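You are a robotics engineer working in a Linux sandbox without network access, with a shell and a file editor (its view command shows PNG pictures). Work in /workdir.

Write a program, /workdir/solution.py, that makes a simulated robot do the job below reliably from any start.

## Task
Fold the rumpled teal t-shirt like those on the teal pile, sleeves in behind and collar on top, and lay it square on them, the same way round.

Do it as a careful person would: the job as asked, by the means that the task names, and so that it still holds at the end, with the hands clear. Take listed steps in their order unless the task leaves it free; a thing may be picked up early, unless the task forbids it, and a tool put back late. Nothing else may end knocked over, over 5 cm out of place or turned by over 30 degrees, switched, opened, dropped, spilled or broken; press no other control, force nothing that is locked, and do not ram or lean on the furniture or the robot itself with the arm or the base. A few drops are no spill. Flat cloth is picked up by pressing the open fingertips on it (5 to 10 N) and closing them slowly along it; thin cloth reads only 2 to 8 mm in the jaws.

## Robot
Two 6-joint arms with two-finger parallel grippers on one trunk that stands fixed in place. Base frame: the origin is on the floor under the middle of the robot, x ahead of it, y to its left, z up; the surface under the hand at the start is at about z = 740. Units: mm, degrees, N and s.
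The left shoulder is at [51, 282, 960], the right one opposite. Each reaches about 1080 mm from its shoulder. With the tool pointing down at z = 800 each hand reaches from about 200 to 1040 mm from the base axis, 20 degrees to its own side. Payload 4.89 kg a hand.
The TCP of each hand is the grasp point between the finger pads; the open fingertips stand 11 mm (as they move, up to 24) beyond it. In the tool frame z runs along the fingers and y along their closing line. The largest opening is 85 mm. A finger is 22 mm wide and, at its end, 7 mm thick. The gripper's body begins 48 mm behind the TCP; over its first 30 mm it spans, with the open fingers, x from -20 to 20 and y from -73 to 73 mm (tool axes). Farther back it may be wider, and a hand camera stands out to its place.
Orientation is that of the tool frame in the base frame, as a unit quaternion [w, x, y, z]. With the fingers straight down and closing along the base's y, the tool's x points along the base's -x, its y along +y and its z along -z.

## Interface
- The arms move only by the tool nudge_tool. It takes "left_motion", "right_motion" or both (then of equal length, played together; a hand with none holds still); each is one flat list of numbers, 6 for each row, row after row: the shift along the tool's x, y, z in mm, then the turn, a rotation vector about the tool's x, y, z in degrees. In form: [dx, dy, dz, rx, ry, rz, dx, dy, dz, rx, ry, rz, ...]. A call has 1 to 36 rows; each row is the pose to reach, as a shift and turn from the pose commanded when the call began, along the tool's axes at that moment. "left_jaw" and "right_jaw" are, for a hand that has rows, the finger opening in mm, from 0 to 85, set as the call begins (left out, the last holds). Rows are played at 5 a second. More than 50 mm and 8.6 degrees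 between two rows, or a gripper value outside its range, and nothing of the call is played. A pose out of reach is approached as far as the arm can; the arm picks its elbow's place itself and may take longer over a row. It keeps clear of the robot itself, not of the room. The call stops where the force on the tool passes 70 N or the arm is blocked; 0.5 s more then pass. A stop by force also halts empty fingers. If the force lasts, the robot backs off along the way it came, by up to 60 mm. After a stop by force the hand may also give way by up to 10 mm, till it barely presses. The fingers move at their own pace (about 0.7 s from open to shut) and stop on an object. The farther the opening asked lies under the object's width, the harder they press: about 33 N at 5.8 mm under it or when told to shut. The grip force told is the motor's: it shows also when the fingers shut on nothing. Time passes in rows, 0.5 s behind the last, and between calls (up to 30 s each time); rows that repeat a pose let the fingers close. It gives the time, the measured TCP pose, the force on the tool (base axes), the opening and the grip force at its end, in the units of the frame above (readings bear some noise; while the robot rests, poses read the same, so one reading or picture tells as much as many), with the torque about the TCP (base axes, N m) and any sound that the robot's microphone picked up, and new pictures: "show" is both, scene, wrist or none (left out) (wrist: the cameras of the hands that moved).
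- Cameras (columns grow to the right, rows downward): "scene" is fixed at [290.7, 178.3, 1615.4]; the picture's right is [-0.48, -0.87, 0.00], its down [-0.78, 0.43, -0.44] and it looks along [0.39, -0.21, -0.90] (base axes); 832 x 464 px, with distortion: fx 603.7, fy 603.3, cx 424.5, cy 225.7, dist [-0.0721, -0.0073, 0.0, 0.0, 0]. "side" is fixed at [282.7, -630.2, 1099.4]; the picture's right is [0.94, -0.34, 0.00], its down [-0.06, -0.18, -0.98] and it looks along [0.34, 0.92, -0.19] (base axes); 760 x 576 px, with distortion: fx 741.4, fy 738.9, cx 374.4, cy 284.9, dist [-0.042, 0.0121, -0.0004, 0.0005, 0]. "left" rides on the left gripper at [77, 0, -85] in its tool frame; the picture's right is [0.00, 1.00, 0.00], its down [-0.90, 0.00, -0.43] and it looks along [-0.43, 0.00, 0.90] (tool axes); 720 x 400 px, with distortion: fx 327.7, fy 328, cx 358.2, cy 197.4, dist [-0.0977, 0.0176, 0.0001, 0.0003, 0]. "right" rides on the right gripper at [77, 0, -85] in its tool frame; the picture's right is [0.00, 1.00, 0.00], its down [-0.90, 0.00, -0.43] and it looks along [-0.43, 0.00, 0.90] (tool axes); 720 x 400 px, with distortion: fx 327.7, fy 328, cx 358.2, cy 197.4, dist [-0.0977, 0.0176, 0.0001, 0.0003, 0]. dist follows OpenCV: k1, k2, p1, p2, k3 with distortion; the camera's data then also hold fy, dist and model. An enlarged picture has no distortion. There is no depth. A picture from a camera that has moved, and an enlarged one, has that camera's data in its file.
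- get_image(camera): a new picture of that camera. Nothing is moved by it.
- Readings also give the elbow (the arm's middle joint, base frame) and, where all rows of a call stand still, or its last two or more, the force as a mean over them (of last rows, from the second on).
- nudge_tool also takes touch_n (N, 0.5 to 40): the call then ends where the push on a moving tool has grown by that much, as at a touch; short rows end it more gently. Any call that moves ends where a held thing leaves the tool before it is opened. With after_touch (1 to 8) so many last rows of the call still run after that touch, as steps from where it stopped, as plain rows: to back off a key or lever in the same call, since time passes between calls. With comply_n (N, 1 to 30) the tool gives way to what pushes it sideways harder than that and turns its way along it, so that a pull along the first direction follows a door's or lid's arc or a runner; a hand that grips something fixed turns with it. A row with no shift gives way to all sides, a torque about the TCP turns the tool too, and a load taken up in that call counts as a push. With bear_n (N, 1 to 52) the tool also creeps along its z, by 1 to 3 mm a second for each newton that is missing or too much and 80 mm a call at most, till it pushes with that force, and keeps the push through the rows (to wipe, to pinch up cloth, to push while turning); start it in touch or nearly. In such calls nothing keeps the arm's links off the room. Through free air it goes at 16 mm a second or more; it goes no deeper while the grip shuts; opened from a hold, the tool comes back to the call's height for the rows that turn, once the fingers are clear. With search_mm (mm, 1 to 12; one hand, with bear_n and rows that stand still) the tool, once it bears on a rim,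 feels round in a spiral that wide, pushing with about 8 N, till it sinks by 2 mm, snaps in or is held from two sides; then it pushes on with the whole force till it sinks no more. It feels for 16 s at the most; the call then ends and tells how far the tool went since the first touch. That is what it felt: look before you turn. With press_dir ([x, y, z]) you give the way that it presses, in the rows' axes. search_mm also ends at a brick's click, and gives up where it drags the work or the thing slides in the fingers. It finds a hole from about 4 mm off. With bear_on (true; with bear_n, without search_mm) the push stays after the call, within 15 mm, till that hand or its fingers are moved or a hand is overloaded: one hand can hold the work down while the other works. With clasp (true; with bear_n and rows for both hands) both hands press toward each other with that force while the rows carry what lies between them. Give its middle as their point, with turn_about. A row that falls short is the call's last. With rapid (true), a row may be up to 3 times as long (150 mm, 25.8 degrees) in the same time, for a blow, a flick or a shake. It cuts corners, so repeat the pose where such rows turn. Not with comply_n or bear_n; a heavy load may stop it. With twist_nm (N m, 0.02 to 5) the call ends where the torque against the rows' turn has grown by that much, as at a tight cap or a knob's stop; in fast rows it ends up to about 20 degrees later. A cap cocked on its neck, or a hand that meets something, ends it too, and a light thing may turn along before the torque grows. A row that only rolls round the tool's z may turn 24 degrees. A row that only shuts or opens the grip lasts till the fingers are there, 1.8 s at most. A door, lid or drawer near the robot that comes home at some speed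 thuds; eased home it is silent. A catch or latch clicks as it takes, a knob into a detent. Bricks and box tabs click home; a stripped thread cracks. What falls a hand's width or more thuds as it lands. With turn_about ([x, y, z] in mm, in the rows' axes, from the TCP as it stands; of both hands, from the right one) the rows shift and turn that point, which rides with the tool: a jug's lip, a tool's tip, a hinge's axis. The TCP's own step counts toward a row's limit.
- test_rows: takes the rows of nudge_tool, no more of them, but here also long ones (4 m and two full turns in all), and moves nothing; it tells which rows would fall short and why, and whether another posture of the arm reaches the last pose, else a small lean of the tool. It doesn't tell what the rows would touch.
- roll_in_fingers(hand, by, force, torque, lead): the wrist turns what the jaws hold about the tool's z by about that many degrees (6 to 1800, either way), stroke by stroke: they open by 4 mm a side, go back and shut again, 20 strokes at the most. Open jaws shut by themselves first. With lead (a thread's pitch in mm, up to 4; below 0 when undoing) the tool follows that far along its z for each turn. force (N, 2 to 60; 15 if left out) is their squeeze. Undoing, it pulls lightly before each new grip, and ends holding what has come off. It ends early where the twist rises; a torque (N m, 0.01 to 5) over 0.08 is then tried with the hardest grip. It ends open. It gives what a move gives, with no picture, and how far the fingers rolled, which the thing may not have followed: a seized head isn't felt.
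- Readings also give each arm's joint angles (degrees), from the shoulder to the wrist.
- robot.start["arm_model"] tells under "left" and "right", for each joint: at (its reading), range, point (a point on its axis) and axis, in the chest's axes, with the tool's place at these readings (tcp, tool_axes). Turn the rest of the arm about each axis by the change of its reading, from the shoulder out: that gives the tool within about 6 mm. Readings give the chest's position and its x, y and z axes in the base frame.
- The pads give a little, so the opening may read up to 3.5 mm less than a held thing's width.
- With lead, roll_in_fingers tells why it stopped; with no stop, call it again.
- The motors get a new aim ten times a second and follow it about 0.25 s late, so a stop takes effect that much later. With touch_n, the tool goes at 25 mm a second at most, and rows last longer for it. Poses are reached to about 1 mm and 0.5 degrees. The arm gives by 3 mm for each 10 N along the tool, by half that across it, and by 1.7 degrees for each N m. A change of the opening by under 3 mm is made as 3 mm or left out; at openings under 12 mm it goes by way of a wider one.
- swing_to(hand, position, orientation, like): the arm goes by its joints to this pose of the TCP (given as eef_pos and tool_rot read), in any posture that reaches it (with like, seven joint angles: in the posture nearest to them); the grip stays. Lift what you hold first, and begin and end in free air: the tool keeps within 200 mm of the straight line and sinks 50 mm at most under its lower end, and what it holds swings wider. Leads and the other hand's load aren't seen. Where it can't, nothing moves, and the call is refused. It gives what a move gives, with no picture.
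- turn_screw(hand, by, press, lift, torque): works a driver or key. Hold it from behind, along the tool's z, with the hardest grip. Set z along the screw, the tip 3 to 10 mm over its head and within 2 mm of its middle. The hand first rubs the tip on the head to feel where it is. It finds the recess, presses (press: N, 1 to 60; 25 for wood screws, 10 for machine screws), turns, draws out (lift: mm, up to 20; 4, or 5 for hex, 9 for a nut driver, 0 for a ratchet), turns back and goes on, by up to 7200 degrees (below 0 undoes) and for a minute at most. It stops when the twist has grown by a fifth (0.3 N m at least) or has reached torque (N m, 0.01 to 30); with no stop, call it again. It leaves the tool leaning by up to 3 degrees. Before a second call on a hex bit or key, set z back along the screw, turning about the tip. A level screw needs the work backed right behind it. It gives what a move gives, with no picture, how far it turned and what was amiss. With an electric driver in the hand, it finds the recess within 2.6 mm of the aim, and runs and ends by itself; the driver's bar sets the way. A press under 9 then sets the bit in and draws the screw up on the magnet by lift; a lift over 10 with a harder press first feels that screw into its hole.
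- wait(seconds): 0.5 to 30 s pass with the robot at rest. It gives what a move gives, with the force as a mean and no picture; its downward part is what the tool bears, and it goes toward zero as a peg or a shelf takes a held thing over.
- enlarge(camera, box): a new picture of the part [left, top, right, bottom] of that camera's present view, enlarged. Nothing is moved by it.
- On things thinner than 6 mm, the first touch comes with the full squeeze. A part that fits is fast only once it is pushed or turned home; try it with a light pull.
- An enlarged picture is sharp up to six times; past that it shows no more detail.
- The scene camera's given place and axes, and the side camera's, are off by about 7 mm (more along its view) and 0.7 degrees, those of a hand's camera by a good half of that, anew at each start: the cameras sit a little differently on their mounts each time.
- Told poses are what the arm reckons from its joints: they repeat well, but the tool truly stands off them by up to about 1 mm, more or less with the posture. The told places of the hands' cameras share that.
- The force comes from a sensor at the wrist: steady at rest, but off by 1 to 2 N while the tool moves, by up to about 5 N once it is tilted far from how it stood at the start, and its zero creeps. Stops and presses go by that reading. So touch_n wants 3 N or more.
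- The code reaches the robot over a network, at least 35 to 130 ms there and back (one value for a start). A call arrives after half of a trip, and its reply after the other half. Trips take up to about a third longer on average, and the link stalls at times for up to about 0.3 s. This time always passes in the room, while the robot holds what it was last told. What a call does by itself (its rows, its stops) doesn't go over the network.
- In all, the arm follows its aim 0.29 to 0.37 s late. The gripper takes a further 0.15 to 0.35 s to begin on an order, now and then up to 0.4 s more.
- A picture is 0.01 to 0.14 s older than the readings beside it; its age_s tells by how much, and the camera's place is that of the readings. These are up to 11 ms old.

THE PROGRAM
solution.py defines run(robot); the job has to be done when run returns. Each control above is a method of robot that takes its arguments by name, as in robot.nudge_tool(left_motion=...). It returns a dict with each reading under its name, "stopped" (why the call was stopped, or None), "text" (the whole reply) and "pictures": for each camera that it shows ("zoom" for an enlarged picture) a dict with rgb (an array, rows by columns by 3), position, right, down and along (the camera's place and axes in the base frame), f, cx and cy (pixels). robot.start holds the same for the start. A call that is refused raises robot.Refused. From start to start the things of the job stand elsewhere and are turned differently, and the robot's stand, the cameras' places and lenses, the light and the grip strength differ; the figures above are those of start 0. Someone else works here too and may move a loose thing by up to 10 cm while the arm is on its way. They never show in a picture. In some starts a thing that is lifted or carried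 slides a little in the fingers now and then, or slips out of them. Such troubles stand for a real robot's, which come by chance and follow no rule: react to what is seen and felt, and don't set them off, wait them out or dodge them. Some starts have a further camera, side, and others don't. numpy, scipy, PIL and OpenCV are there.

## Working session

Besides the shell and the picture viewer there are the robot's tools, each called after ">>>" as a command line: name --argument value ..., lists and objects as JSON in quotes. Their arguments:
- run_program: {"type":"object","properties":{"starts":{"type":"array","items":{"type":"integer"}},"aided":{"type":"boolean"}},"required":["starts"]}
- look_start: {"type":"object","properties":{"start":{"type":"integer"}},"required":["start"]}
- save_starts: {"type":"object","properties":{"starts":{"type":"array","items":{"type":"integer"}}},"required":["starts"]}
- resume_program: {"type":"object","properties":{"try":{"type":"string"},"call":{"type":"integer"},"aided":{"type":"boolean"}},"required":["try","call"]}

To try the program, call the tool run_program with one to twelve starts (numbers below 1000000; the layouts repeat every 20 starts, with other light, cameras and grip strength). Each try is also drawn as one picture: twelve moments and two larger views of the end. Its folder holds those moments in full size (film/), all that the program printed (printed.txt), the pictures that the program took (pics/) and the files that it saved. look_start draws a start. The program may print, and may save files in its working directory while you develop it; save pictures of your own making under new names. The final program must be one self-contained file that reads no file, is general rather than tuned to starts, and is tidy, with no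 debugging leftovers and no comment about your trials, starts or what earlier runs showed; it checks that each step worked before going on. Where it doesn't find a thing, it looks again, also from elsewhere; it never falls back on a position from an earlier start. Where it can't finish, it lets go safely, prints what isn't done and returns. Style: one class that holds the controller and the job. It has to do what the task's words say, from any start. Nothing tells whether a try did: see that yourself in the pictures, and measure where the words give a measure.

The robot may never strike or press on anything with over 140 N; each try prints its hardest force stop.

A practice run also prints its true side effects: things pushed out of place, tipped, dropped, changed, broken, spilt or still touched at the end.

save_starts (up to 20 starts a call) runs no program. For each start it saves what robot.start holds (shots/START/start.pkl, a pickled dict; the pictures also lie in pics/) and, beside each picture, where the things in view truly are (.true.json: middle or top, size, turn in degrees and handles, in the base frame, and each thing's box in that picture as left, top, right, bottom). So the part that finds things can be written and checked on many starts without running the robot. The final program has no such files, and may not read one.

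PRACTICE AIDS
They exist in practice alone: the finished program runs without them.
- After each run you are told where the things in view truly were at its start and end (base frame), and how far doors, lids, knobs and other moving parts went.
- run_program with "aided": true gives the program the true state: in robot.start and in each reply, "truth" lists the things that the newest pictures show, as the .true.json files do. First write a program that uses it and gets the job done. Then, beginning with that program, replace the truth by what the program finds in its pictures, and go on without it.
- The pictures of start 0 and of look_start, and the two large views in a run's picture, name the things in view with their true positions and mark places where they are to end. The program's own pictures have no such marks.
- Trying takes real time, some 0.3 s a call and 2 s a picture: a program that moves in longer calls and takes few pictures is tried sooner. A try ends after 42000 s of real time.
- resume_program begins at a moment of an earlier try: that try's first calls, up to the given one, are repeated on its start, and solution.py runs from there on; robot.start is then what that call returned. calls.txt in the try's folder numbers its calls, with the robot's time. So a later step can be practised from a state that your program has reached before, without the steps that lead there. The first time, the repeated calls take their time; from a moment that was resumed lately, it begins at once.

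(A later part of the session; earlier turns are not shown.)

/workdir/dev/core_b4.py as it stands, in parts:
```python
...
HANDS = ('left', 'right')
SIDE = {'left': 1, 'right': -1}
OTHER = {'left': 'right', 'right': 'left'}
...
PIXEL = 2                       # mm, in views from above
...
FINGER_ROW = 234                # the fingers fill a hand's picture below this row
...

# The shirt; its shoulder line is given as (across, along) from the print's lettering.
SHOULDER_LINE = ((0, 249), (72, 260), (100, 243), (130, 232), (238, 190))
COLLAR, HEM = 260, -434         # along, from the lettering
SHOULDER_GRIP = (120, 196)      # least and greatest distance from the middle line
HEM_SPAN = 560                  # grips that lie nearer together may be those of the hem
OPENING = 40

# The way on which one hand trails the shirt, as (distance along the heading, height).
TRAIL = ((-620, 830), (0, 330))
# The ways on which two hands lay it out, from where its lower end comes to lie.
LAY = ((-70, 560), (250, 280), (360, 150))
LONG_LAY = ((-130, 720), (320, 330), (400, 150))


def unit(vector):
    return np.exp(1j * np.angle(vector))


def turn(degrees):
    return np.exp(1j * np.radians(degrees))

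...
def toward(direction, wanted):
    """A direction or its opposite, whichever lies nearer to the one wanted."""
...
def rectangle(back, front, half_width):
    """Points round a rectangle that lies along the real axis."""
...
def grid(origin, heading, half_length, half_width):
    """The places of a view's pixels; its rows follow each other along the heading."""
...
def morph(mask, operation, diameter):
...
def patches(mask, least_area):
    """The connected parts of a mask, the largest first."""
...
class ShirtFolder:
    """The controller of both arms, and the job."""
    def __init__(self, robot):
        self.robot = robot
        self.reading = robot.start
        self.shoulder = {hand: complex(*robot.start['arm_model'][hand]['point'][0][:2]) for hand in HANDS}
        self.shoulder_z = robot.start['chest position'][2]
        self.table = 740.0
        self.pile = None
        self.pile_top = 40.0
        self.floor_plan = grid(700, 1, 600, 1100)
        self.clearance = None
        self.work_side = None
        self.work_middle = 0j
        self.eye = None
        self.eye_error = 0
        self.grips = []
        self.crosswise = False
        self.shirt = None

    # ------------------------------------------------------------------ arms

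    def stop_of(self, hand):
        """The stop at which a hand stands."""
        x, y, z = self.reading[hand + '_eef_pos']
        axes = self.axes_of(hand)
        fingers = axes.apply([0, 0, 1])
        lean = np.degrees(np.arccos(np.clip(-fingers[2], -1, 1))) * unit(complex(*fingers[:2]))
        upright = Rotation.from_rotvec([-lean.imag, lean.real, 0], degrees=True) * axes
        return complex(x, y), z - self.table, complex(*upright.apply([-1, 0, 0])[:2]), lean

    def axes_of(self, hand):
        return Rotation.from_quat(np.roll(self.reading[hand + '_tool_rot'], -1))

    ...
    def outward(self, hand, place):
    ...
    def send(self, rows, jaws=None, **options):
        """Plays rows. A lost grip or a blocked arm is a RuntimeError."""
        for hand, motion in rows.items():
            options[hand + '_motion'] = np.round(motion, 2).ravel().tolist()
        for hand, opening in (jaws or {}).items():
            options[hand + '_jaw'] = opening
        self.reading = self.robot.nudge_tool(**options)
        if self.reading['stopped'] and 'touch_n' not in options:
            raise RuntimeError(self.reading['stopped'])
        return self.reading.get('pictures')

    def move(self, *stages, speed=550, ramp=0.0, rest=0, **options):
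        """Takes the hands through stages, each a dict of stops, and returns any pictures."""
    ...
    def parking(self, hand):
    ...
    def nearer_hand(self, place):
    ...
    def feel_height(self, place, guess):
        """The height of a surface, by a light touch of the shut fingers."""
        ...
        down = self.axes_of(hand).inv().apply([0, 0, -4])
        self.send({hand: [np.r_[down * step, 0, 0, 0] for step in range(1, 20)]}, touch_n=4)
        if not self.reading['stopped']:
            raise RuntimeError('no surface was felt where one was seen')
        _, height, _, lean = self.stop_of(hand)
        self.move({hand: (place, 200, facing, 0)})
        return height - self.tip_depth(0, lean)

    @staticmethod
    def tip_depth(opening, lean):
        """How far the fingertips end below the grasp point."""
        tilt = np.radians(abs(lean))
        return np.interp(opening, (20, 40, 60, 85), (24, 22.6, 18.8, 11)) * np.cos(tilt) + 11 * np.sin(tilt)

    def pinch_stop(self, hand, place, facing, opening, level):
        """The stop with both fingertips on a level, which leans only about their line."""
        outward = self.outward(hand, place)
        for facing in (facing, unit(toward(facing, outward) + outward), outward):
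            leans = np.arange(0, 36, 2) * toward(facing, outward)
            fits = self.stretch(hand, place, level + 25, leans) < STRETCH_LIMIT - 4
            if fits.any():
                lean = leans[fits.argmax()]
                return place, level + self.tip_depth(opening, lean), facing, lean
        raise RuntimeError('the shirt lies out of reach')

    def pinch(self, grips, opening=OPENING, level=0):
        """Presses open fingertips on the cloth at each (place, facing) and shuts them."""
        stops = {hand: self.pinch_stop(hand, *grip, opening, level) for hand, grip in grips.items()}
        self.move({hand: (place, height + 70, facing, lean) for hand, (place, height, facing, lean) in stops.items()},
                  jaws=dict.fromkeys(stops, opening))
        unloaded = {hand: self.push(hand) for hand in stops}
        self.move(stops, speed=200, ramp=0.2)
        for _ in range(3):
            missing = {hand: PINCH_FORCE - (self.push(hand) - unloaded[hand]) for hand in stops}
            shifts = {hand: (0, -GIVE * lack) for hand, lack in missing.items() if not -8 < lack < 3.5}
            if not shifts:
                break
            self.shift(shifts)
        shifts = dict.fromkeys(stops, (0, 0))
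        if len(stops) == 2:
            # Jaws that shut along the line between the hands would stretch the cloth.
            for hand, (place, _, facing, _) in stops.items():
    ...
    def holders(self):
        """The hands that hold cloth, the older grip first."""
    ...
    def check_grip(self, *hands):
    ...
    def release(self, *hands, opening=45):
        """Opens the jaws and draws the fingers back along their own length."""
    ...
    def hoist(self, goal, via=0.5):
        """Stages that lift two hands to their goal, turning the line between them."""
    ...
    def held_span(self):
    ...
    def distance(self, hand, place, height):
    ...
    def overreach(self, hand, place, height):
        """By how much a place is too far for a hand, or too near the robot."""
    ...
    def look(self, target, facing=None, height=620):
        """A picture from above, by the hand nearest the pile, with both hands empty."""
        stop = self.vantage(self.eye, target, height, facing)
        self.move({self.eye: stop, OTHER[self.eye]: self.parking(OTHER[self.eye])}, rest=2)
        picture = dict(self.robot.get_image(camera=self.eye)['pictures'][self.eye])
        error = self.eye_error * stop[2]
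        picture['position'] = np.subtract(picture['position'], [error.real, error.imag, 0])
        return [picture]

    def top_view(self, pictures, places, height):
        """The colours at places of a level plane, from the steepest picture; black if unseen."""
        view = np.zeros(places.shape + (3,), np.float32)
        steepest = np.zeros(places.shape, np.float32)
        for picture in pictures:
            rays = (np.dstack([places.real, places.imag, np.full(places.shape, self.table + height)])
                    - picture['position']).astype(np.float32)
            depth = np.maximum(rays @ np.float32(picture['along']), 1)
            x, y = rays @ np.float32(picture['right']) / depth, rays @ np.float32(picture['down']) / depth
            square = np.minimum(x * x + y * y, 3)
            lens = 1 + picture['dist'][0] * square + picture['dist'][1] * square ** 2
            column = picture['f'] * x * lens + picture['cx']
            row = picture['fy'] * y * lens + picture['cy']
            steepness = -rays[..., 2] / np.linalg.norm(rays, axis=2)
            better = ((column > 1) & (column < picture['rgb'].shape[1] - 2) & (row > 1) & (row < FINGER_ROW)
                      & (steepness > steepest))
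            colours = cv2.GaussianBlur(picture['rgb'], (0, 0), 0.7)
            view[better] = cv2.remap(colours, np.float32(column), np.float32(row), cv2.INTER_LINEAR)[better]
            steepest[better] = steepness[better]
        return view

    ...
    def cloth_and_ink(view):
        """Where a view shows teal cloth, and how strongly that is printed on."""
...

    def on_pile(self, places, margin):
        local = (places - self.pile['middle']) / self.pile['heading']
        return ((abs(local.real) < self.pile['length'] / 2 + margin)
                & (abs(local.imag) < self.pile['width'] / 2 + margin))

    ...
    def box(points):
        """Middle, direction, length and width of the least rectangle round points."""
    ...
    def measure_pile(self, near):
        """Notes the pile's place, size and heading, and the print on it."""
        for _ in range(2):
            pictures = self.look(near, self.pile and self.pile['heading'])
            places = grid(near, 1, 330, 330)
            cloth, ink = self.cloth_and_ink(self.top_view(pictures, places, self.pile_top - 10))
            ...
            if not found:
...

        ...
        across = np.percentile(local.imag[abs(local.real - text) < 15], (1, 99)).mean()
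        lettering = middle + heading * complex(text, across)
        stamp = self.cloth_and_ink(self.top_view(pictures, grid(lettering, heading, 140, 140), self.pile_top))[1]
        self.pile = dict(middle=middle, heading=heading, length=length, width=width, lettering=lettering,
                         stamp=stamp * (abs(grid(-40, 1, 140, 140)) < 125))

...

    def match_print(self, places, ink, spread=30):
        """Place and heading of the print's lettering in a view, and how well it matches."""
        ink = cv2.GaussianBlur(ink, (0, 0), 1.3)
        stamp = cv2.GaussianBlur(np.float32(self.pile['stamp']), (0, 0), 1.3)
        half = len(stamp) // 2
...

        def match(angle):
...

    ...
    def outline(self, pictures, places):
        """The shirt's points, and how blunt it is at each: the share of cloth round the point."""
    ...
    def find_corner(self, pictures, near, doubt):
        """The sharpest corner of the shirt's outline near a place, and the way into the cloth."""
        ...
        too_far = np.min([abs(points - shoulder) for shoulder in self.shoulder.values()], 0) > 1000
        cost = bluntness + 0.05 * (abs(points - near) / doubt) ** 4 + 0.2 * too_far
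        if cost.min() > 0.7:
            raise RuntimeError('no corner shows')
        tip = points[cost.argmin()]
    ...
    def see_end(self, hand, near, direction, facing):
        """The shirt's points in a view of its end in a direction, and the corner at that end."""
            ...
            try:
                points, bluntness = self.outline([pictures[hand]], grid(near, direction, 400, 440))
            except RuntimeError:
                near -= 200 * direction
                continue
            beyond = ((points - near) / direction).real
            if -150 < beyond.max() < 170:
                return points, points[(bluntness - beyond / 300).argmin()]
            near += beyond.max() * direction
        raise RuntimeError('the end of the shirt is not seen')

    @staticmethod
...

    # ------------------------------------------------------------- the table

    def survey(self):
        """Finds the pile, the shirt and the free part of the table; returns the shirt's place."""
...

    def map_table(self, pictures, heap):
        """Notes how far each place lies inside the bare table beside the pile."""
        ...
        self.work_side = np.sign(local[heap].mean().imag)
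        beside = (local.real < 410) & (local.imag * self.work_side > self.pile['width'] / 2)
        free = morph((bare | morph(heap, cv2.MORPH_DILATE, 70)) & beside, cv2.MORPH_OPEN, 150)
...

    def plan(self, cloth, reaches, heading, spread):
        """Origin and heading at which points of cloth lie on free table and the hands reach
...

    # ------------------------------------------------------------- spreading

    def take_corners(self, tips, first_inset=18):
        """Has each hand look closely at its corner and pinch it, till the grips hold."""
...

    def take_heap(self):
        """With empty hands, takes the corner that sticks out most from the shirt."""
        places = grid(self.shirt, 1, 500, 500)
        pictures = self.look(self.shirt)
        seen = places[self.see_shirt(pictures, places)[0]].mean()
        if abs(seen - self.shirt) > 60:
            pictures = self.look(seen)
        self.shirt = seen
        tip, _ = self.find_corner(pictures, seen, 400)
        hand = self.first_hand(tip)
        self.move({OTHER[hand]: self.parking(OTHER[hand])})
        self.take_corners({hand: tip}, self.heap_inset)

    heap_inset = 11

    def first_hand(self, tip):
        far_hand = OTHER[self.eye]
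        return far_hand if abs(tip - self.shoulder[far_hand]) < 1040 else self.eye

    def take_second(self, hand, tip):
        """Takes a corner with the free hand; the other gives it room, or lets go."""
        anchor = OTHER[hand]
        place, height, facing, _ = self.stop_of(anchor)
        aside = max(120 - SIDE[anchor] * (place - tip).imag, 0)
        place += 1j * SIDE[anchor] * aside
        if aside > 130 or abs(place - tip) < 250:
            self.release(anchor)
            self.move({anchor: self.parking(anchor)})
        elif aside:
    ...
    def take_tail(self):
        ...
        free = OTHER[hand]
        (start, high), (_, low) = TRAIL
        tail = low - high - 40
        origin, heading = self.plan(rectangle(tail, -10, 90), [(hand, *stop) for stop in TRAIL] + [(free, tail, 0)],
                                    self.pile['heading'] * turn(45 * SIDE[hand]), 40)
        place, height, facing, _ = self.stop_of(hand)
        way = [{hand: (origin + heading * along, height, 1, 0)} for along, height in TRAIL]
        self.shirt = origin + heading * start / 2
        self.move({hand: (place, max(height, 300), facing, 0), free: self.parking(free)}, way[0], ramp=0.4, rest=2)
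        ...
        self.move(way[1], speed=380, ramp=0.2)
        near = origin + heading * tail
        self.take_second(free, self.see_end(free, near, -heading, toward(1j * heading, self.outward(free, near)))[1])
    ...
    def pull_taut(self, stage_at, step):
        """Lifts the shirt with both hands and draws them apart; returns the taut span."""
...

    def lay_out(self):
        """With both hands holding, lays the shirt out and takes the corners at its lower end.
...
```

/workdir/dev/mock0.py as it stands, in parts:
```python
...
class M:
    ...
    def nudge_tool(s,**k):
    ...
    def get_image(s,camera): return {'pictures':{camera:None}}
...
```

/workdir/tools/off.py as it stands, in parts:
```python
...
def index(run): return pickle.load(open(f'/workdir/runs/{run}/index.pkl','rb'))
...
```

View /workdir/view/a.png

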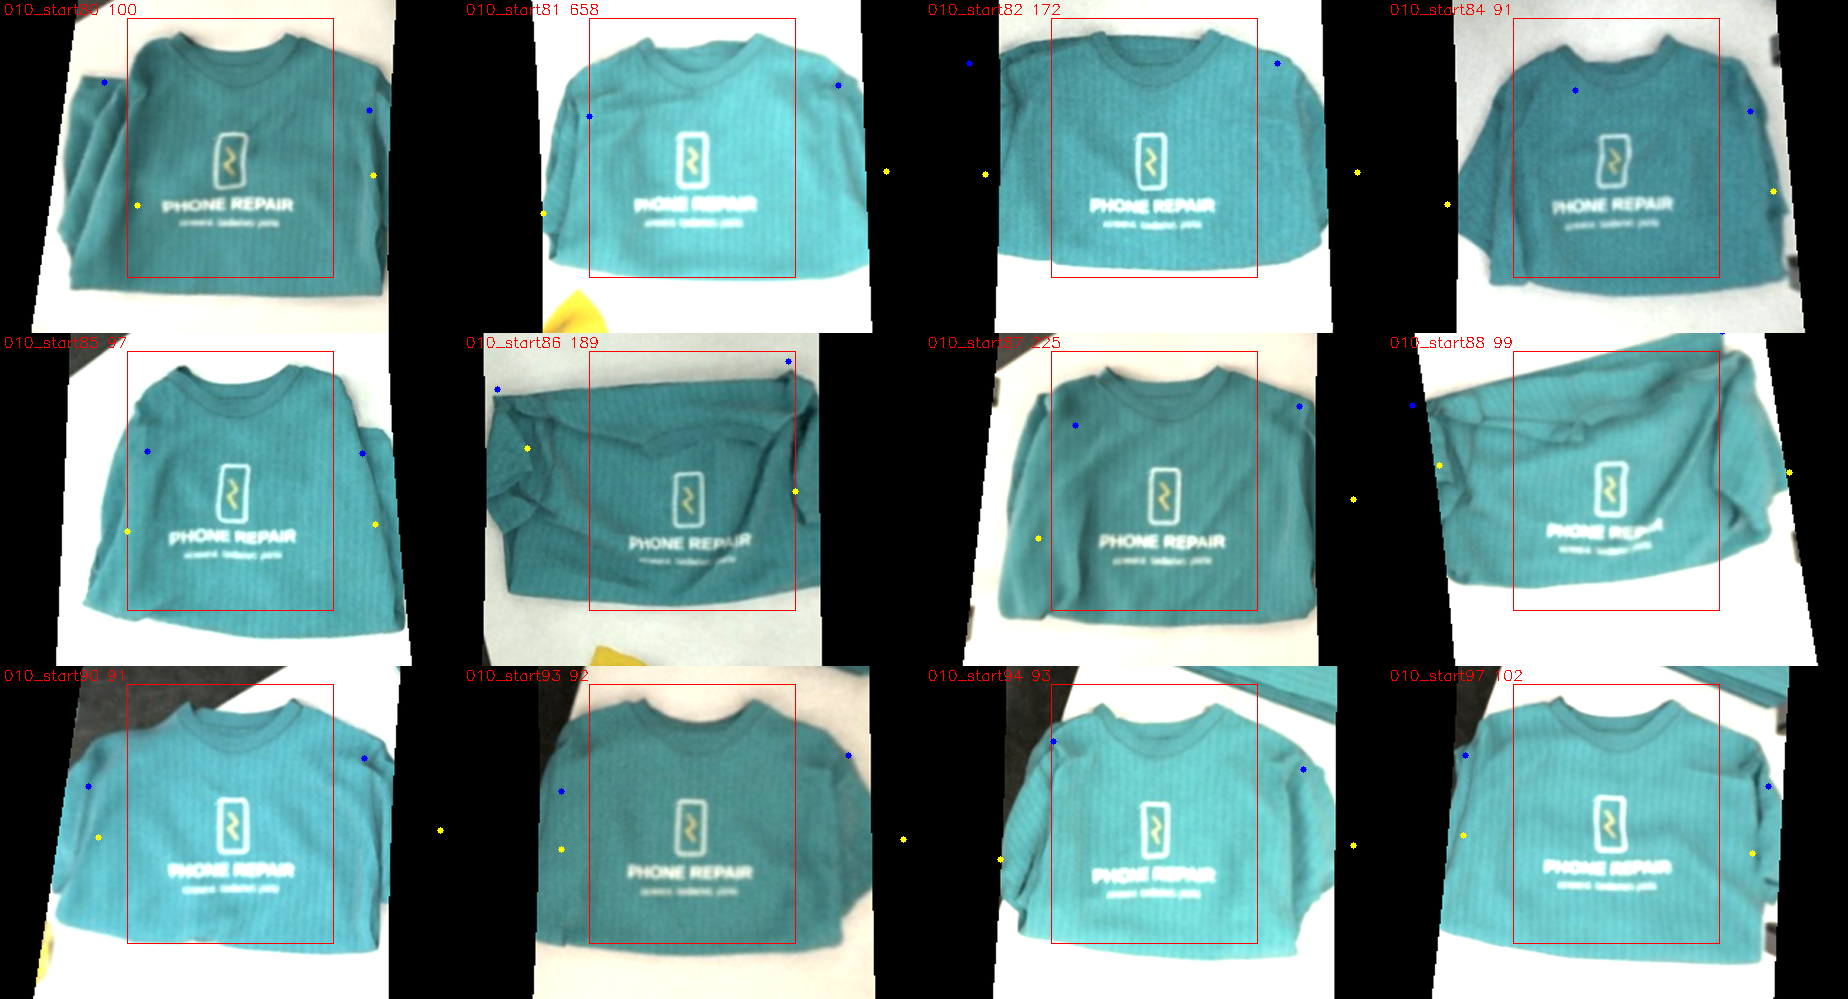

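```bash
cd /workdir; cat > /tmp/edit.py <<'E'
s=open('dev/core_b4.py').read()
def rep(a,b,n=1):
    global s
    assert s.count(a)>=1,a
    if n: assert s.count(a)==n,(a,s.count(a))
    s=s.replace(a,b)
def between(a,b,new):
    global s
    i=s.index(a); j=s.index(b,i) if b else len(s)
    s=s[:i]+new+s[j:]
between("# The shirt; its","\n\ndef unit",'''# The shirt; its shoulder line is given as (across, along) from the print's lettering.
SHOULDER_LINE = ((0, 226), (78, 242), (120, 228), (160, 211), (200, 186))
SHOULDER_GRIP = (120, 196)      # least and greatest distance from the middle line
COLLAR = 228                    # along, from the lettering
GRIP_TO_COLLAR, GRIP_TO_HEM = 53, 616
HEM_HOLD = 603                  # from the collar to where a pinch still takes in the hem
HEM_SPAN = 515                  # grips that lie nearer together may be those of the hem
OPENING = 40

# The way on which one hand trails the shirt, as (distance along the heading, height),
# and where the shirt's other end then lies.
TRAIL, TAIL = ((-620, 830), (0, 480)), -470
# The ways on which two hands lay it out, from where its lower end comes to lie.
LAY = ((-70, 560), (250, 280), (360, 150))
LONG_LAY = ((-70, 720), (320, 330), (400, 150))

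WORK_DEPTH = 410                # the work stays this near the pile's middle, along its heading
EASY_SHORTFALL = 20             # a pile that is farther out of reach is drawn nearer
LAST_ATTEMPT, LAST_STEP = 400, 620      # s
''')
between("        self.table = 740.0","    # ------------------------------------------------------------------ arms",'''        self.table = 740.0
        self.floor_plan = grid(700, 1, 600, 1100)
        self.clearance = None
        self.work_side = None
        self.work_middle = 0j
        self.eye = None
        self.eye_error = 0
        self.pile = None
        self.pile_home = None
        self.pile_heading = None
        self.pile_length = None
        self.pile_width = None
        self.pile_top = 40.0
        self.pile_print = None
        self.stamp = None
        self.shirt = None
        self.grips = []
        self.crosswise = False
        self.setbacks = 0

    @property
    def away(self):
        """The direction across the pile, away from the free table."""
        return -1j * self.work_side * self.pile_heading

''')
rep('''        self.reading = self.robot.nudge_tool(**options)
''','''        try:
            self.reading = self.robot.nudge_tool(**options)
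        except self.robot.Refused as refusal:
            raise RuntimeError(refusal) from refusal
''')
rep('''        return self.reading.get('pictures')
''','''        return {hand: dict(picture, rgb=picture['rgb'][:FINGER_ROW])
                for hand, picture in (self.reading.get('pictures') or {}).items()}
''')
rep('''        picture = dict(self.robot.get_image(camera=self.eye)['pictures'][self.eye])
        error = self.eye_error * stop[2]
        picture['position'] = np.subtract(picture['position'], [error.real, error.imag, 0])
        return [picture]
''','''        picture = self.robot.get_image(camera=self.eye)['pictures'][self.eye]
        error = self.eye_error * stop[2]
        position = np.subtract(picture['position'], [error.real, error.imag, 0])
        return [dict(picture, position=position, rgb=picture['rgb'][:FINGER_ROW])]
''')
rep('''            better = ((column > 1) & (column < picture['rgb'].shape[1] - 2) & (row > 1) & (row < FINGER_ROW)
                      & (steepness > steepest))
''','''            rows, columns, _ = picture['rgb'].shape
            better = (column > 1) & (column < columns - 2) & (row > 1) & (row < rows - 2) & (steepness > steepest)
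''')
between("    def on_pile(","    @staticmethod\n    def box",'''    def off_pile(self, places):
        """How far places lie outside the pile."""
        local = (places - self.pile) / self.pile_heading
        return np.maximum(abs(local.real) - self.pile_length / 2, abs(local.imag) - self.pile_width / 2)

    def see_shirt(self, pictures, places):
        """The masks of the loose shirt, of its print, and of places where it could lie unseen."""
        view = self.top_view(pictures, places, 4)
        cloth, ink = self.cloth_and_ink(view)
        hidden = (self.off_pile(places) < 15) | ~view.any(2)
        found = patches(morph(cloth & ~hidden, cv2.MORPH_OPEN, 8), 1500)
        shirt = found[0] if found else np.zeros_like(cloth)
        return shirt, ink * shirt, hidden

''')
rep("self.look(near, self.pile and self.pile['heading'])","self.look(near, self.pile_heading)")
between("        self.pile = dict(middle","    def match_print",'''        self.stamp = stamp * (abs(grid(-40, 1, 140, 140)) < 125)
        self.pile, self.pile_heading, self.pile_print = middle, heading, complex(text, across)
        self.pile_length, self.pile_width = length, width

    def see_pile(self, facing, spread=30):
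        """Where the pile lies going by the print on top, its heading, and how well that matches."""
        places = grid(self.pile + self.pile_heading * self.pile_print, self.pile_heading, 200, 200)
        ink = self.cloth_and_ink(self.top_view(self.look(self.pile, facing), places, self.pile_top))[1]
        lettering, heading, score = self.match_print(places, ink, spread)
        return lettering - heading * self.pile_print, heading, score

    def find_pile_again(self):
        """Follows the pile if it has been moved."""
        for facing in (self.pile_heading, self.away):
            middle, heading, score = self.see_pile(facing)
            if score > 0.6:
                self.pile, self.pile_heading = middle, heading
                return
        raise RuntimeError('the top of the pile is not seen')

''')
rep('''        lettering = middle + heading * complex(text, across)
        stamp = self.cloth_and_ink(self.top_view(pictures, grid(lettering, heading, 140, 140), self.pile_top))[1]
''','''        places = grid(middle + heading * complex(text, across), heading, 140, 140)
        stamp = self.cloth_and_ink(self.top_view(pictures, places, self.pile_top))[1]
''')
rep("np.float32(self.pile['stamp'])","np.float32(self.stamp)")
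rep('''        cost = bluntness + 0.05 * (abs(points - near) / doubt) ** 4 + 0.2 * too_far
        if cost.min() > 0.7:
''','''        cost = bluntness + 0.05 * (abs(points - near) / doubt) ** 4 + 0.2 * (too_far | (self.room(points) < -15))
        if cost.min(initial=1) > 0.7:
''')
rep('''            try:
                points, bluntness = self.outline([pictures[hand]], grid(near, direction, 400, 440))
            except RuntimeError:
                near -= 200 * direction
                continue
            beyond = ((points - near) / direction).real
            if -150 < beyond.max() < 170:
                return points, points[(bluntness - beyond / 300).argmin()]
            near += beyond.max() * direction
''','''            points, bluntness = self.outline([pictures[hand]], grid(near, direction, 400, 440))
            beyond = ((points - near) / direction).real
            end = beyond.max(initial=-250)
            if -150 < end < 170:
                return points, points[(bluntness - beyond / 300).argmin()]
            near += end * direction
''')
between("    @staticmethod\n    def find_hem","    # ------------------------------------------------------------- the table",'''    @staticmethod
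    def find_hem(points, mark, direction):
        """Each hand's corner, if points end beyond a mark in a broad, straight edge."""
        corners = [points[(points / (direction * turn(angle))).real.argmax()] for angle in (45, -45)]
        edge = corners[1] - corners[0]
        bulge = ((points - corners[0]) / unit(edge)).imag.max()
        if 330 < abs(edge) < 560 and bulge < 40 and all(((corner - mark) / direction).real > 0 for corner in corners):
            return dict(zip(HANDS, sorted(corners, key=lambda corner: -corner.imag)))
        return None

    def measure_shirt(self, near, heading, facing):
        """The shirt's points, and the frame of its lettering if the print lies flat on top."""
        places = grid(near, heading, 300, 400)
        cloth, ink, _ = self.see_shirt(self.look(near, toward(facing, self.outward(self.eye, near))), places)
        if not cloth.any():
            raise RuntimeError('the shirt is not where it was laid')
        *frame, score = self.match_print(places, ink)
        return places[cloth], frame if score > 0.6 else None

    def lies_face_down(self, chest):
        """Whether the fixed camera shows plain cloth where the print should lie."""
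        picture = self.robot.get_image(camera='scene')['pictures']['scene']
        cloth, ink = self.cloth_and_ink(self.top_view([picture], grid(chest, 1, 160, 160), 4))
        return cloth.mean() > 0.5 and ink.sum() * PIXEL ** 2 < 1000

''')
between("    def survey(self):","    def map_table",'''    def scan(self):
        """Pictures of the table, and the masks of the shirt and of the pile in the floor plan."""
        start = {hand: self.stop_of(hand)[0] for hand in HANDS}
        places = self.floor_plan
        pictures = []
        for aside in (0, 35):
            facings = {hand: turn(aside * SIDE[hand]) for hand in HANDS}
            for ahead, lean in ((300, 0), (500, 20), (560, 38)):
                stage = {hand: (complex(min(ahead, place.real), place.imag), 600, facings[hand], lean * facings[hand])
                         for hand, place in start.items()}
                pictures += self.move(stage, rest=2, show='wrist').values()
            cloth = self.cloth_and_ink(self.top_view(pictures, places, 10))[0]
            found = patches(morph(cloth, cv2.MORPH_OPEN, 30), 20000)[:2]
            if len(found) == 2:
                return pictures, *sorted(found, key=lambda patch: patch.sum() / np.prod(self.box(places[patch])[2:]))
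        raise RuntimeError('the shirt and the pile were not both found')

    def survey(self):
        """Finds the pile, the shirt and the free part of the table."""
        places = self.floor_plan
        pictures, heap, pile = self.scan()
        shirt = places[heap].mean()
        self.eye = self.nearer_hand(places[pile].mean())
        self.measure_pile(places[pile].mean())
        self.map_table(pictures, heap)
        bare = (self.clearance > 60) & ~morph(heap, cv2.MORPH_DILATE, 200)
        self.table += self.feel_height(places[bare][abs(places[bare] - shirt).argmin()], 0)
        self.pile_top = self.feel_height(self.pile - 100 * self.pile_heading, self.pile_top + 20)
        self.adjust_eye()
        self.shirt = shirt

    def adjust_eye(self):
        """Finds how far the camera's pictures lie off, from two views of the pile's print."""
        self.measure_pile(self.pile)
        middle, heading, score = self.see_pile(self.away, spread=3)
        if score > 0.7:
            shift = middle - self.pile + (heading - self.pile_heading) * self.pile_print
            error = shift / (self.away - self.pile_heading)
            self.eye_error += error
            self.pile -= error * self.pile_heading

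''')
rep("(places - self.pile['middle']) / self.pile['heading']","(places - self.pile) / self.pile_heading")
rep("(local.real < 410) & (local.imag * self.work_side > self.pile['width'] / 2)","(local.real < WORK_DEPTH) & (local.imag * self.work_side > self.pile_width / 2)")
between("    def plan(self","    # ------------------------------------------------------------- spreading",'''    def room(self, places, slide=0):
        """How far places lie inside the free table, once the pile has been slid toward it."""
        cells = (places - self.floor_plan[0, 0]) / PIXEL
        clearance = ndimage.map_coordinates(self.clearance, [cells.real, cells.imag], order=0, cval=-200)
        return np.minimum(clearance, self.off_pile(places + slide * self.away))

    def plan(self, cloth, reaches, heading, spread, slide=0):
        """Origin and heading at which points of cloth lie on free table and the hands reach
        their (hand, point, height); height 0 stands for a pinch."""
        origins = self.floor_plan[::8, ::8][self.clearance[::8, ::8] > -40]
        best = (np.inf,)
        for angle in range(-spread, spread + 1, 10):
            direction = heading * turn(angle)
            room = self.room(origins[:, None] + direction * cloth, slide)
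            cost = (np.maximum(30 - room, 0) ** 2).mean(1) * 4 - np.minimum(room.min(1), 100) + 3 * abs(angle)
            cost += 0.3 * abs(origins)
            for hand, point, height in reaches:
                cost += self.overreach(hand, origins + direction * point, height) ** 2
            best = min(best, (cost.min(), angle, cost.argmin()))
        return origins[best[2]], heading * turn(best[1])

    def abreast(self, origin, heading, way, span, sense=1):
        """Stages that take two hands along a way, side by side and within their reach; with
        a sense of -1 the left hand is on the right of the way."""
        facing = heading * sense
        stages = []
        for along, height, *lean in way:
            places = {hand: origin + heading * along + 0.5j * SIDE[hand] * facing * span for hand in HANDS}
            depth = max(((place - self.pile) / self.pile_heading).real for place in places.values())
            back = max(depth - WORK_DEPTH + 60, 0) * self.pile_heading
            farther = max(HANDS, key=lambda hand: abs(places[hand] - back - self.shoulder[hand]))
            excess = self.distance(farther, places[farther] - back, height) - 1055
            back += 1.15 * max(excess, 0) * self.outward(farther, places[farther])
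            stages.append({hand: (place - back, height, facing, sum(lean) * heading) for hand, place in places.items()})
        return stages

''')
between("    def take_heap(self):","    def take_second",'''    def take_heap(self):
        """With empty hands, takes the corner that sticks out most from the shirt."""
        places = grid(self.work_middle, 1, 560, 600)
        for near in (self.shirt, self.work_middle + 180 * self.pile_heading, self.work_middle - 180 * self.pile_heading):
            pictures = self.look(near)
            points = places[self.see_shirt(pictures, places)[0]]
            if len(points):
                break
        else:
            return self.take_from_pile()
        self.shirt = points.mean()
        if abs(self.shirt - near) > 60:
            pictures = self.look(self.shirt)
        tip, _ = self.find_corner(pictures, self.shirt, 400)
        hands = [hand for hand in sorted(HANDS, key=lambda hand: SIDE[hand] != self.work_side)
                 if abs(tip - self.shoulder[hand]) < 1000 and SIDE[hand] * tip.imag > -300] or [self.nearer_hand(tip)]
        hand = hands[self.setbacks % len(hands)]
        self.move({OTHER[hand]: self.parking(OTHER[hand])})
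        return self.take_corners({hand: tip}, 11)

    def take_from_pile(self):
        """Takes hold of the shirt that lies on the pile, by a shoulder."""
        place = self.pile + self.pile_heading * (self.pile_length / 2 - 60) - 80 * self.away
        self.move({self.eye: (place, 200, self.pile_heading, 0), OTHER[self.eye]: self.parking(OTHER[self.eye])})
        self.pinch({self.eye: (place, self.pile_heading)}, level=self.pile_top + 6)
        self.check_grip(self.eye)

''')
rep('''        (start, high), (_, low) = TRAIL
        tail = low - high - 40
        origin, heading = self.plan(rectangle(tail, -10, 90), [(hand, *stop) for stop in TRAIL] + [(free, tail, 0)],
                                    self.pile['heading'] * turn(45 * SIDE[hand]), 40)
''','''        reaches = [(hand, *stop) for stop in TRAIL] + [(free, TAIL, 0)]
        origin, heading = self.plan(rectangle(TAIL - 70, -100, 90), reaches, turn(45 * SIDE[hand]), 40)
''')
rep("self.shirt = origin + heading * start / 2","self.shirt = origin + heading * TAIL / 2")
rep("near = origin + heading * tail","near = origin + heading * TAIL")
between("    def lay_out(self):",None,'''    def lay(self, origin, heading, way, span):
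        """Takes both hands along a way; at its end they come nearer together."""
        self.move(*self.abreast(origin, heading, way[:-1], span), *self.abreast(origin, heading, way[-1:], min(span, 440)),
                  speed=350, ramp=0.2)

    def lay_out(self):
        """With both hands holding, lays the shirt out and takes the corners at its lower end.
        Where that end is the shoulders, returns the shirt's points and its lettering's frame."""
        older, newer = self.holders()
        crosswise, self.crosswise = self.crosswise, False
        reaches = [(hand, along + 220j * SIDE[hand], height) for hand in HANDS for along, height in (LONG_LAY[-1], (60, 0))]
        origin, heading = self.plan(rectangle(-60, 420, 265), reaches, 1, 50)
        self.shirt = origin + 200 * heading
        start = max(LONG_LAY[0][0], (330 - origin.real) / heading.real)
        span = self.pull_taut(lambda span: self.abreast(origin, heading, [(start, LONG_LAY[0][1])], span)[0], 50)
        by_hem = span < HEM_SPAN and not crosswise
        way = [(max(along, start), height) for along, height in (LONG_LAY if by_hem else LAY)]
        self.lay(origin, heading, way, span)
        if by_hem:
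            return self.study_end(*self.turn_face_up(origin, heading, way, span))
        dropped = self.stop_of(older)[0]
        self.release(older)
        points, tip = self.see_end(older, origin + max(70, start + 120) * heading, -heading, heading)
        hem = None if crosswise else self.find_hem(points, origin + 210 * heading, -heading)
        local = (tip - origin) / heading
        if local.real > 230:
            return None
        if hem or local.imag * SIDE[newer] > 60:
            self.release(newer)
            return self.take_corners(hem or {newer: tip, older: dropped})
        return self.take_second(older, tip)

    def turn_face_up(self, origin, heading, way, span):
        """Lays the shirt the other way if its back is on top, and lets go; returns where its
        end lies and in which direction."""
        end, direction = origin + heading * way[0][0], -heading
        if self.lies_face_down(end + 210 * heading):
            way = [(way[0][0] + way[-1][0] - along, height) for along, height in way]
            self.move(*self.abreast(origin, heading, way[:1], span), speed=400, ramp=0.6, rest=3)
            self.check_grip(*HANDS)
            end, direction = np.mean([self.stop_of(hand)[0] for hand in HANDS]), heading
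            self.lay(origin, heading, way, span)
        self.release(*HANDS)
        return end, direction

    def study_end(self, end, direction):
        """The shirt's points and its lettering's frame if the shoulders lie at the laid end;
        else takes the corners that lie there."""
        points, frame = self.measure_shirt(end - 150 * direction, direction, direction)
        if frame:
            return points, *frame
        tip = points[(points / direction).real.argmax()]
        return self.take_corners(self.find_hem(points, end - 370 * direction, direction) or {self.nearer_hand(tip): tip})

    def spread(self):
        """Works on the shirt until its shoulders lie flat; returns its points and its lettering's frame."""
        for _ in range(16):
            if self.reading['t'] > LAST_STEP:
                break
            try:
                shirt = (self.take_heap, self.take_tail, self.lay_out)[len(self.holders())]()
                if shirt:
                    return shirt
            except RuntimeError as trouble:
                self.note(trouble)
                self.shirt = self.work_middle
                empty = [hand for hand in HANDS if hand not in self.holders()]
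                if empty:
                    self.release(*empty)
        raise RuntimeError('the shirt did not open out')

    # -------------------------------------------------------------- the pile

    def side_way(self):
        """The way that lays the side folds, as (distance away from the pile's middle, height,
        lean of the hand on the pile's side, lean of the hand that reaches across)."""
        half = self.pile_width / 2
        return np.array(((-130, 515, -35, 45), (-60, 450, -20, 45), (half - 73, 370, 10, 45), (half - 31, 325, 20, 45),
                         (half - 31, 240, 20, 45), (10, 135, 30, 40), (19 - half, 42, 35, 35))) + (0, self.pile_top, 0, 0)

    def side_grips(self, length):
        """Where the hands hold the line of a side fold, in the frame of the half-folded shirt.
        The grip toward the collar has to take in the hem, which lies underneath."""
        across = 1j * self.work_side * (self.pile_width / 2 - 3)
        ends = (min(HEM_HOLD - 1.5 * length, length / 2 - 45) + across, -length / 2 + 28 + across)

        def farthest(hands):
            return max(abs(self.pile + self.pile_heading * np.conj(end) - self.shoulder[hand])
                       for hand, end in zip(hands, ends))

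        return dict(zip(min(HANDS, HANDS[::-1], key=farthest), ends))

    def shortfall(self, grips):
        """By how much the hands stay short of the way that lays the side folds."""
        across, height = self.side_way().T[:2]
        for short in range(0, 400, 5):
            if all(self.distance(hand, self.pile + self.pile_heading * grip.real + self.away * (across - short),
                                 height).max() < 1078 for hand, grip in grips.items()):
                return short
        raise RuntimeError('the pile is out of reach')

    def slide_needed(self):
        short = self.shortfall(self.side_grips(self.pile_length - 7))
        return short + 5 if short > EASY_SHORTFALL else 0

    def slide_pile(self, distance):
        """Pushes the pile by the open fingers, away from the free table or, below 0, toward it."""
        hand = self.eye
        facing = np.sign(distance) * self.away
        lean, contact = (15 * self.away, 14) if distance > 0 else (40 * self.away, 24)
        touching = self.pile - 6 * self.pile_heading - facing * (self.pile_width / 2 + contact)
        low = 8 + self.tip_depth(85, lean)

        def stop(ahead, height):
            return {hand: (touching + ahead * facing, height, facing, lean)}

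        self.move({**stop(45, 260), OTHER[hand]: self.parking(OTHER[hand])}, stop(45, self.pile_top + 70), jaws={hand: 85})
        self.move(stop(-26, self.pile_top + 45), stop(-26, low), touch_n=12)
        self.move(stop(abs(distance), low), speed=90, ramp=0.2)
        self.pile += distance * self.away
        self.move(stop(abs(distance) - 20, low + 10), stop(abs(distance) - 20, 260))

    def bring_pile_near(self):
        """Draws the pile toward the free table, if both hands cannot reach over it."""
        for _ in range(3):
            self.find_pile_again()
            slide = self.slide_needed()
            if not slide:
                return
            self.pile_home = self.pile_home or self.pile
            self.slide_pile(-slide)
        raise RuntimeError('the pile does not come within reach')

    def put_pile_back(self):
        """Pushes the pile back to where it stood."""
        if self.pile_home is None:
            return
        for _ in range(3):
            astray = ((self.pile_home - self.pile) / self.away).real
            if abs(astray) < 20:
                self.pile_home = None
                return
            self.slide_pile(astray)
            middle, _, score = self.see_pile(self.pile_heading)
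            if score > 0.6:
                self.pile += ((middle - self.pile) / self.away).real * self.away
        raise RuntimeError('the pile is not back in its place')

    # --------------------------------------------------------------- folding

    @staticmethod
    def shoulder_grip(points, side):
        """A place far out on a shoulder, in the lettering's frame, at which it lies flat."""
        across = np.arange(*SHOULDER_GRIP, 4)
        edge = np.array([points.real[abs(points.imag - side * line) < 3].max(initial=0) for line in across])
        misfit = abs(edge - np.interp(across, *np.transpose(SHOULDER_LINE)))
        best = (misfit - 0.4 * across).argmin()
        if misfit[best] > 60:
            raise RuntimeError('a shoulder does not lie flat')
        return complex(edge[best] - 19, side * across[best])

    @staticmethod
    def half_fold_way(length):
        """The way that lays the hem and then the chest over it, as (along, height, lean)."""
        fold, chest = -length / 2, length - GRIP_TO_COLLAR
        end, hem = fold + chest, fold + GRIP_TO_HEM - chest - 20
        return ((hem + 40, GRIP_TO_HEM + 45), (hem - 90, GRIP_TO_HEM - 40), (fold - 35, chest + 25),
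                (fold - 10, chest - 15, 10), (end - 40, 105, 25), (end - 8, 65, 25), (end, 34, 20))

    def fold_in_half(self, points, lettering, heading):
        """Lifts the shirt by its shoulders and lays the chest over the hem; returns its frame."""
        sense = 1 if heading.real > 0 else -1
        grips = {hand: self.shoulder_grip((points - lettering) / heading, sense * SIDE[hand]) for hand in HANDS}
        self.pinch({hand: (lettering + heading * grip, sense * heading) for hand, grip in grips.items()})
        self.check_grip(*HANDS)
        length = self.pile_length - 7
        way, side_grips = self.half_fold_way(length), self.side_grips(length)
        reaches = [(hand, along + 190j * sense * SIDE[hand], height) for hand in HANDS for along, height, *_ in way[1:]]
        reaches += [(hand, grip, 0) for hand, grip in side_grips.items()]
        collar_hand = max(HANDS, key=lambda hand: side_grips[hand].real)
        origin, heading = self.plan(rectangle(-length / 2, length / 2, 225), reaches,
                                    turn(SIDE[collar_hand] * (90 - 35 * sense)), 20, self.slide_needed())
        self.shirt = origin
        middle = origin + 0.5j * heading * sum(grip.imag for grip in grips.values())
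        span = self.pull_taut(lambda span: self.abreast(middle, heading, way[:1], span, sense)[0], 30) - 15
        self.move(*self.abreast(middle, heading, way, span, sense), speed=250, ramp=0.4)
        self.release(*HANDS)
        return origin, heading

    def fold_to_length(self, points, lettering, heading):
        """Folds the shirt in half till it is as long as the pile; returns middle, heading and length."""
        for _ in range(3):
            near, heading = self.fold_in_half(points, lettering, heading)
            self.bring_pile_near()
            points, frame = self.measure_shirt(near, heading, 1j * heading)
            if not frame:
                raise RuntimeError('the print does not lie flat')
            lettering, heading = frame
            local = (points - lettering) / heading
            fold = np.median([local.real[abs(local.imag - across) < 3].min(initial=0) for across in range(-120, 121, 20)])
            if -24 < COLLAR - fold - self.pile_length < 18:
                return lettering + heading * (fold + COLLAR) / 2, heading, COLLAR - fold
        raise RuntimeError('the half fold has the wrong length')

    def fold_onto_pile(self, middle, heading, length):
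        """Lifts the half-folded shirt along one side fold and lays it on the pile, sides under."""
        grips = self.side_grips(length)
        way = self.side_way()
        way[:-1, 0] -= self.shortfall(grips)
        self.pinch({hand: (middle + heading * grip, heading) for hand, grip in grips.items()}, opening=80)
        self.check_grip(*HANDS)
        facings = {hand: self.stop_of(hand)[2] / heading * self.pile_heading for hand in HANDS}
        stages = [{hand: (self.pile + self.pile_heading * grip.real + self.away * across, height, facings[hand],
                          self.away * leans[SIDE[hand] == self.work_side]) for hand, grip in grips.items()}
                  for across, height, *leans in way.tolist()]
        self.move(*self.hoist(stages[0]), speed=400, ramp=0.6, rest=2)
        self.check_grip(*HANDS)
        self.move(*stages[1:], speed=250, ramp=0.4)
        self.check_grip(*HANDS)
        self.release(*HANDS, opening=35)

    def inspect(self):
        """What is amiss with the shirt that was laid on the pile."""
        places = grid(self.pile, self.pile_heading, 300, 220)
        cloth, ink = self.cloth_and_ink(self.top_view(self.look(self.pile, self.away), places, self.pile_top + 8))
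        lettering, heading, score = self.match_print(places, ink)
        offset = (lettering + COLLAR * heading - self.pile) / self.pile_heading - self.pile_length / 2
        faults = {'its print is creased or hidden': score < 0.85,
                  'its collar is not over that of the pile': max(abs(offset.real), abs(offset.imag)) > 28,
                  'it lies askew': abs(np.angle(heading / self.pile_heading, deg=True)) > 7,
                  'it sticks out': self.off_pile(places[morph(cloth, cv2.MORPH_OPEN, 12)]).max(initial=0) > 22}
        return [fault for fault, found in faults.items() if found]

    # --------------------------------------------------------------- the job

    def note(self, trouble):
        self.setbacks += 1
        print('Setback:', trouble)

    def let_go(self):
        """Lays whatever the hands hold on the free table and opens them."""
        holding = self.holders()
        for hand in HANDS:
            if hand not in holding:
                self.release(hand)
                self.move({hand: self.parking(hand)})
        if holding:
            self.shirt = self.work_middle + (self.pile - (self.pile_home or self.pile)) / 2
            span = min(self.held_span(), 220) if len(holding) == 2 else 0
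            stages = self.abreast(self.shirt, 1, ((60, 720), (60, 450), (-100, 130)), span)
            self.move(*({hand: stage[hand] for hand in holding} for stage in stages), speed=400, ramp=0.2)
            self.release(*holding)

    def clear_up(self):
        """Leaves the hands empty and out of the way, and the pile in its place."""
        for step in (self.let_go, lambda: self.release(*HANDS), self.put_pile_back, self.let_go):
            try:
                step()
            except RuntimeError as trouble:
                self.note(trouble)

    def attempt(self, from_pile):
        """One go at the whole fold; returns what is amiss with the shirt on the pile."""
        if self.shirt is None:
            self.survey()
        if from_pile:
            self.take_from_pile()
        self.fold_onto_pile(*self.fold_to_length(*self.spread()))
        faults = self.inspect()
        self.put_pile_back()
        return faults

    def do_job(self):
        on_pile = False
        for _ in range(5):
            try:
                faults, on_pile = self.attempt(on_pile), True
            except RuntimeError as trouble:
                faults, on_pile = [str(trouble)], False
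                self.clear_up()
            if not faults or self.reading['t'] > LAST_ATTEMPT:
                break
            self.note('; '.join(faults))
        self.park()
        print('Not done: ' + '; '.join(faults) if faults else 'The shirt lies folded on the pile.')

    def park(self):
        try:
            self.move({hand: self.parking(hand) for hand in HANDS})
        except RuntimeError as trouble:
            self.note(trouble)


def run(robot):
    ShirtFolder(robot).do_job()
''')
open('dev/core.py','w').write(s)
E
python3 /tmp/edit.py; grep -n "pile\['" dev/core.py; wc -l dev/core.py; python3 -c "import sys; sys.path.insert(0,'dev'); import core"
```

```text
1032 dev/core.py
```

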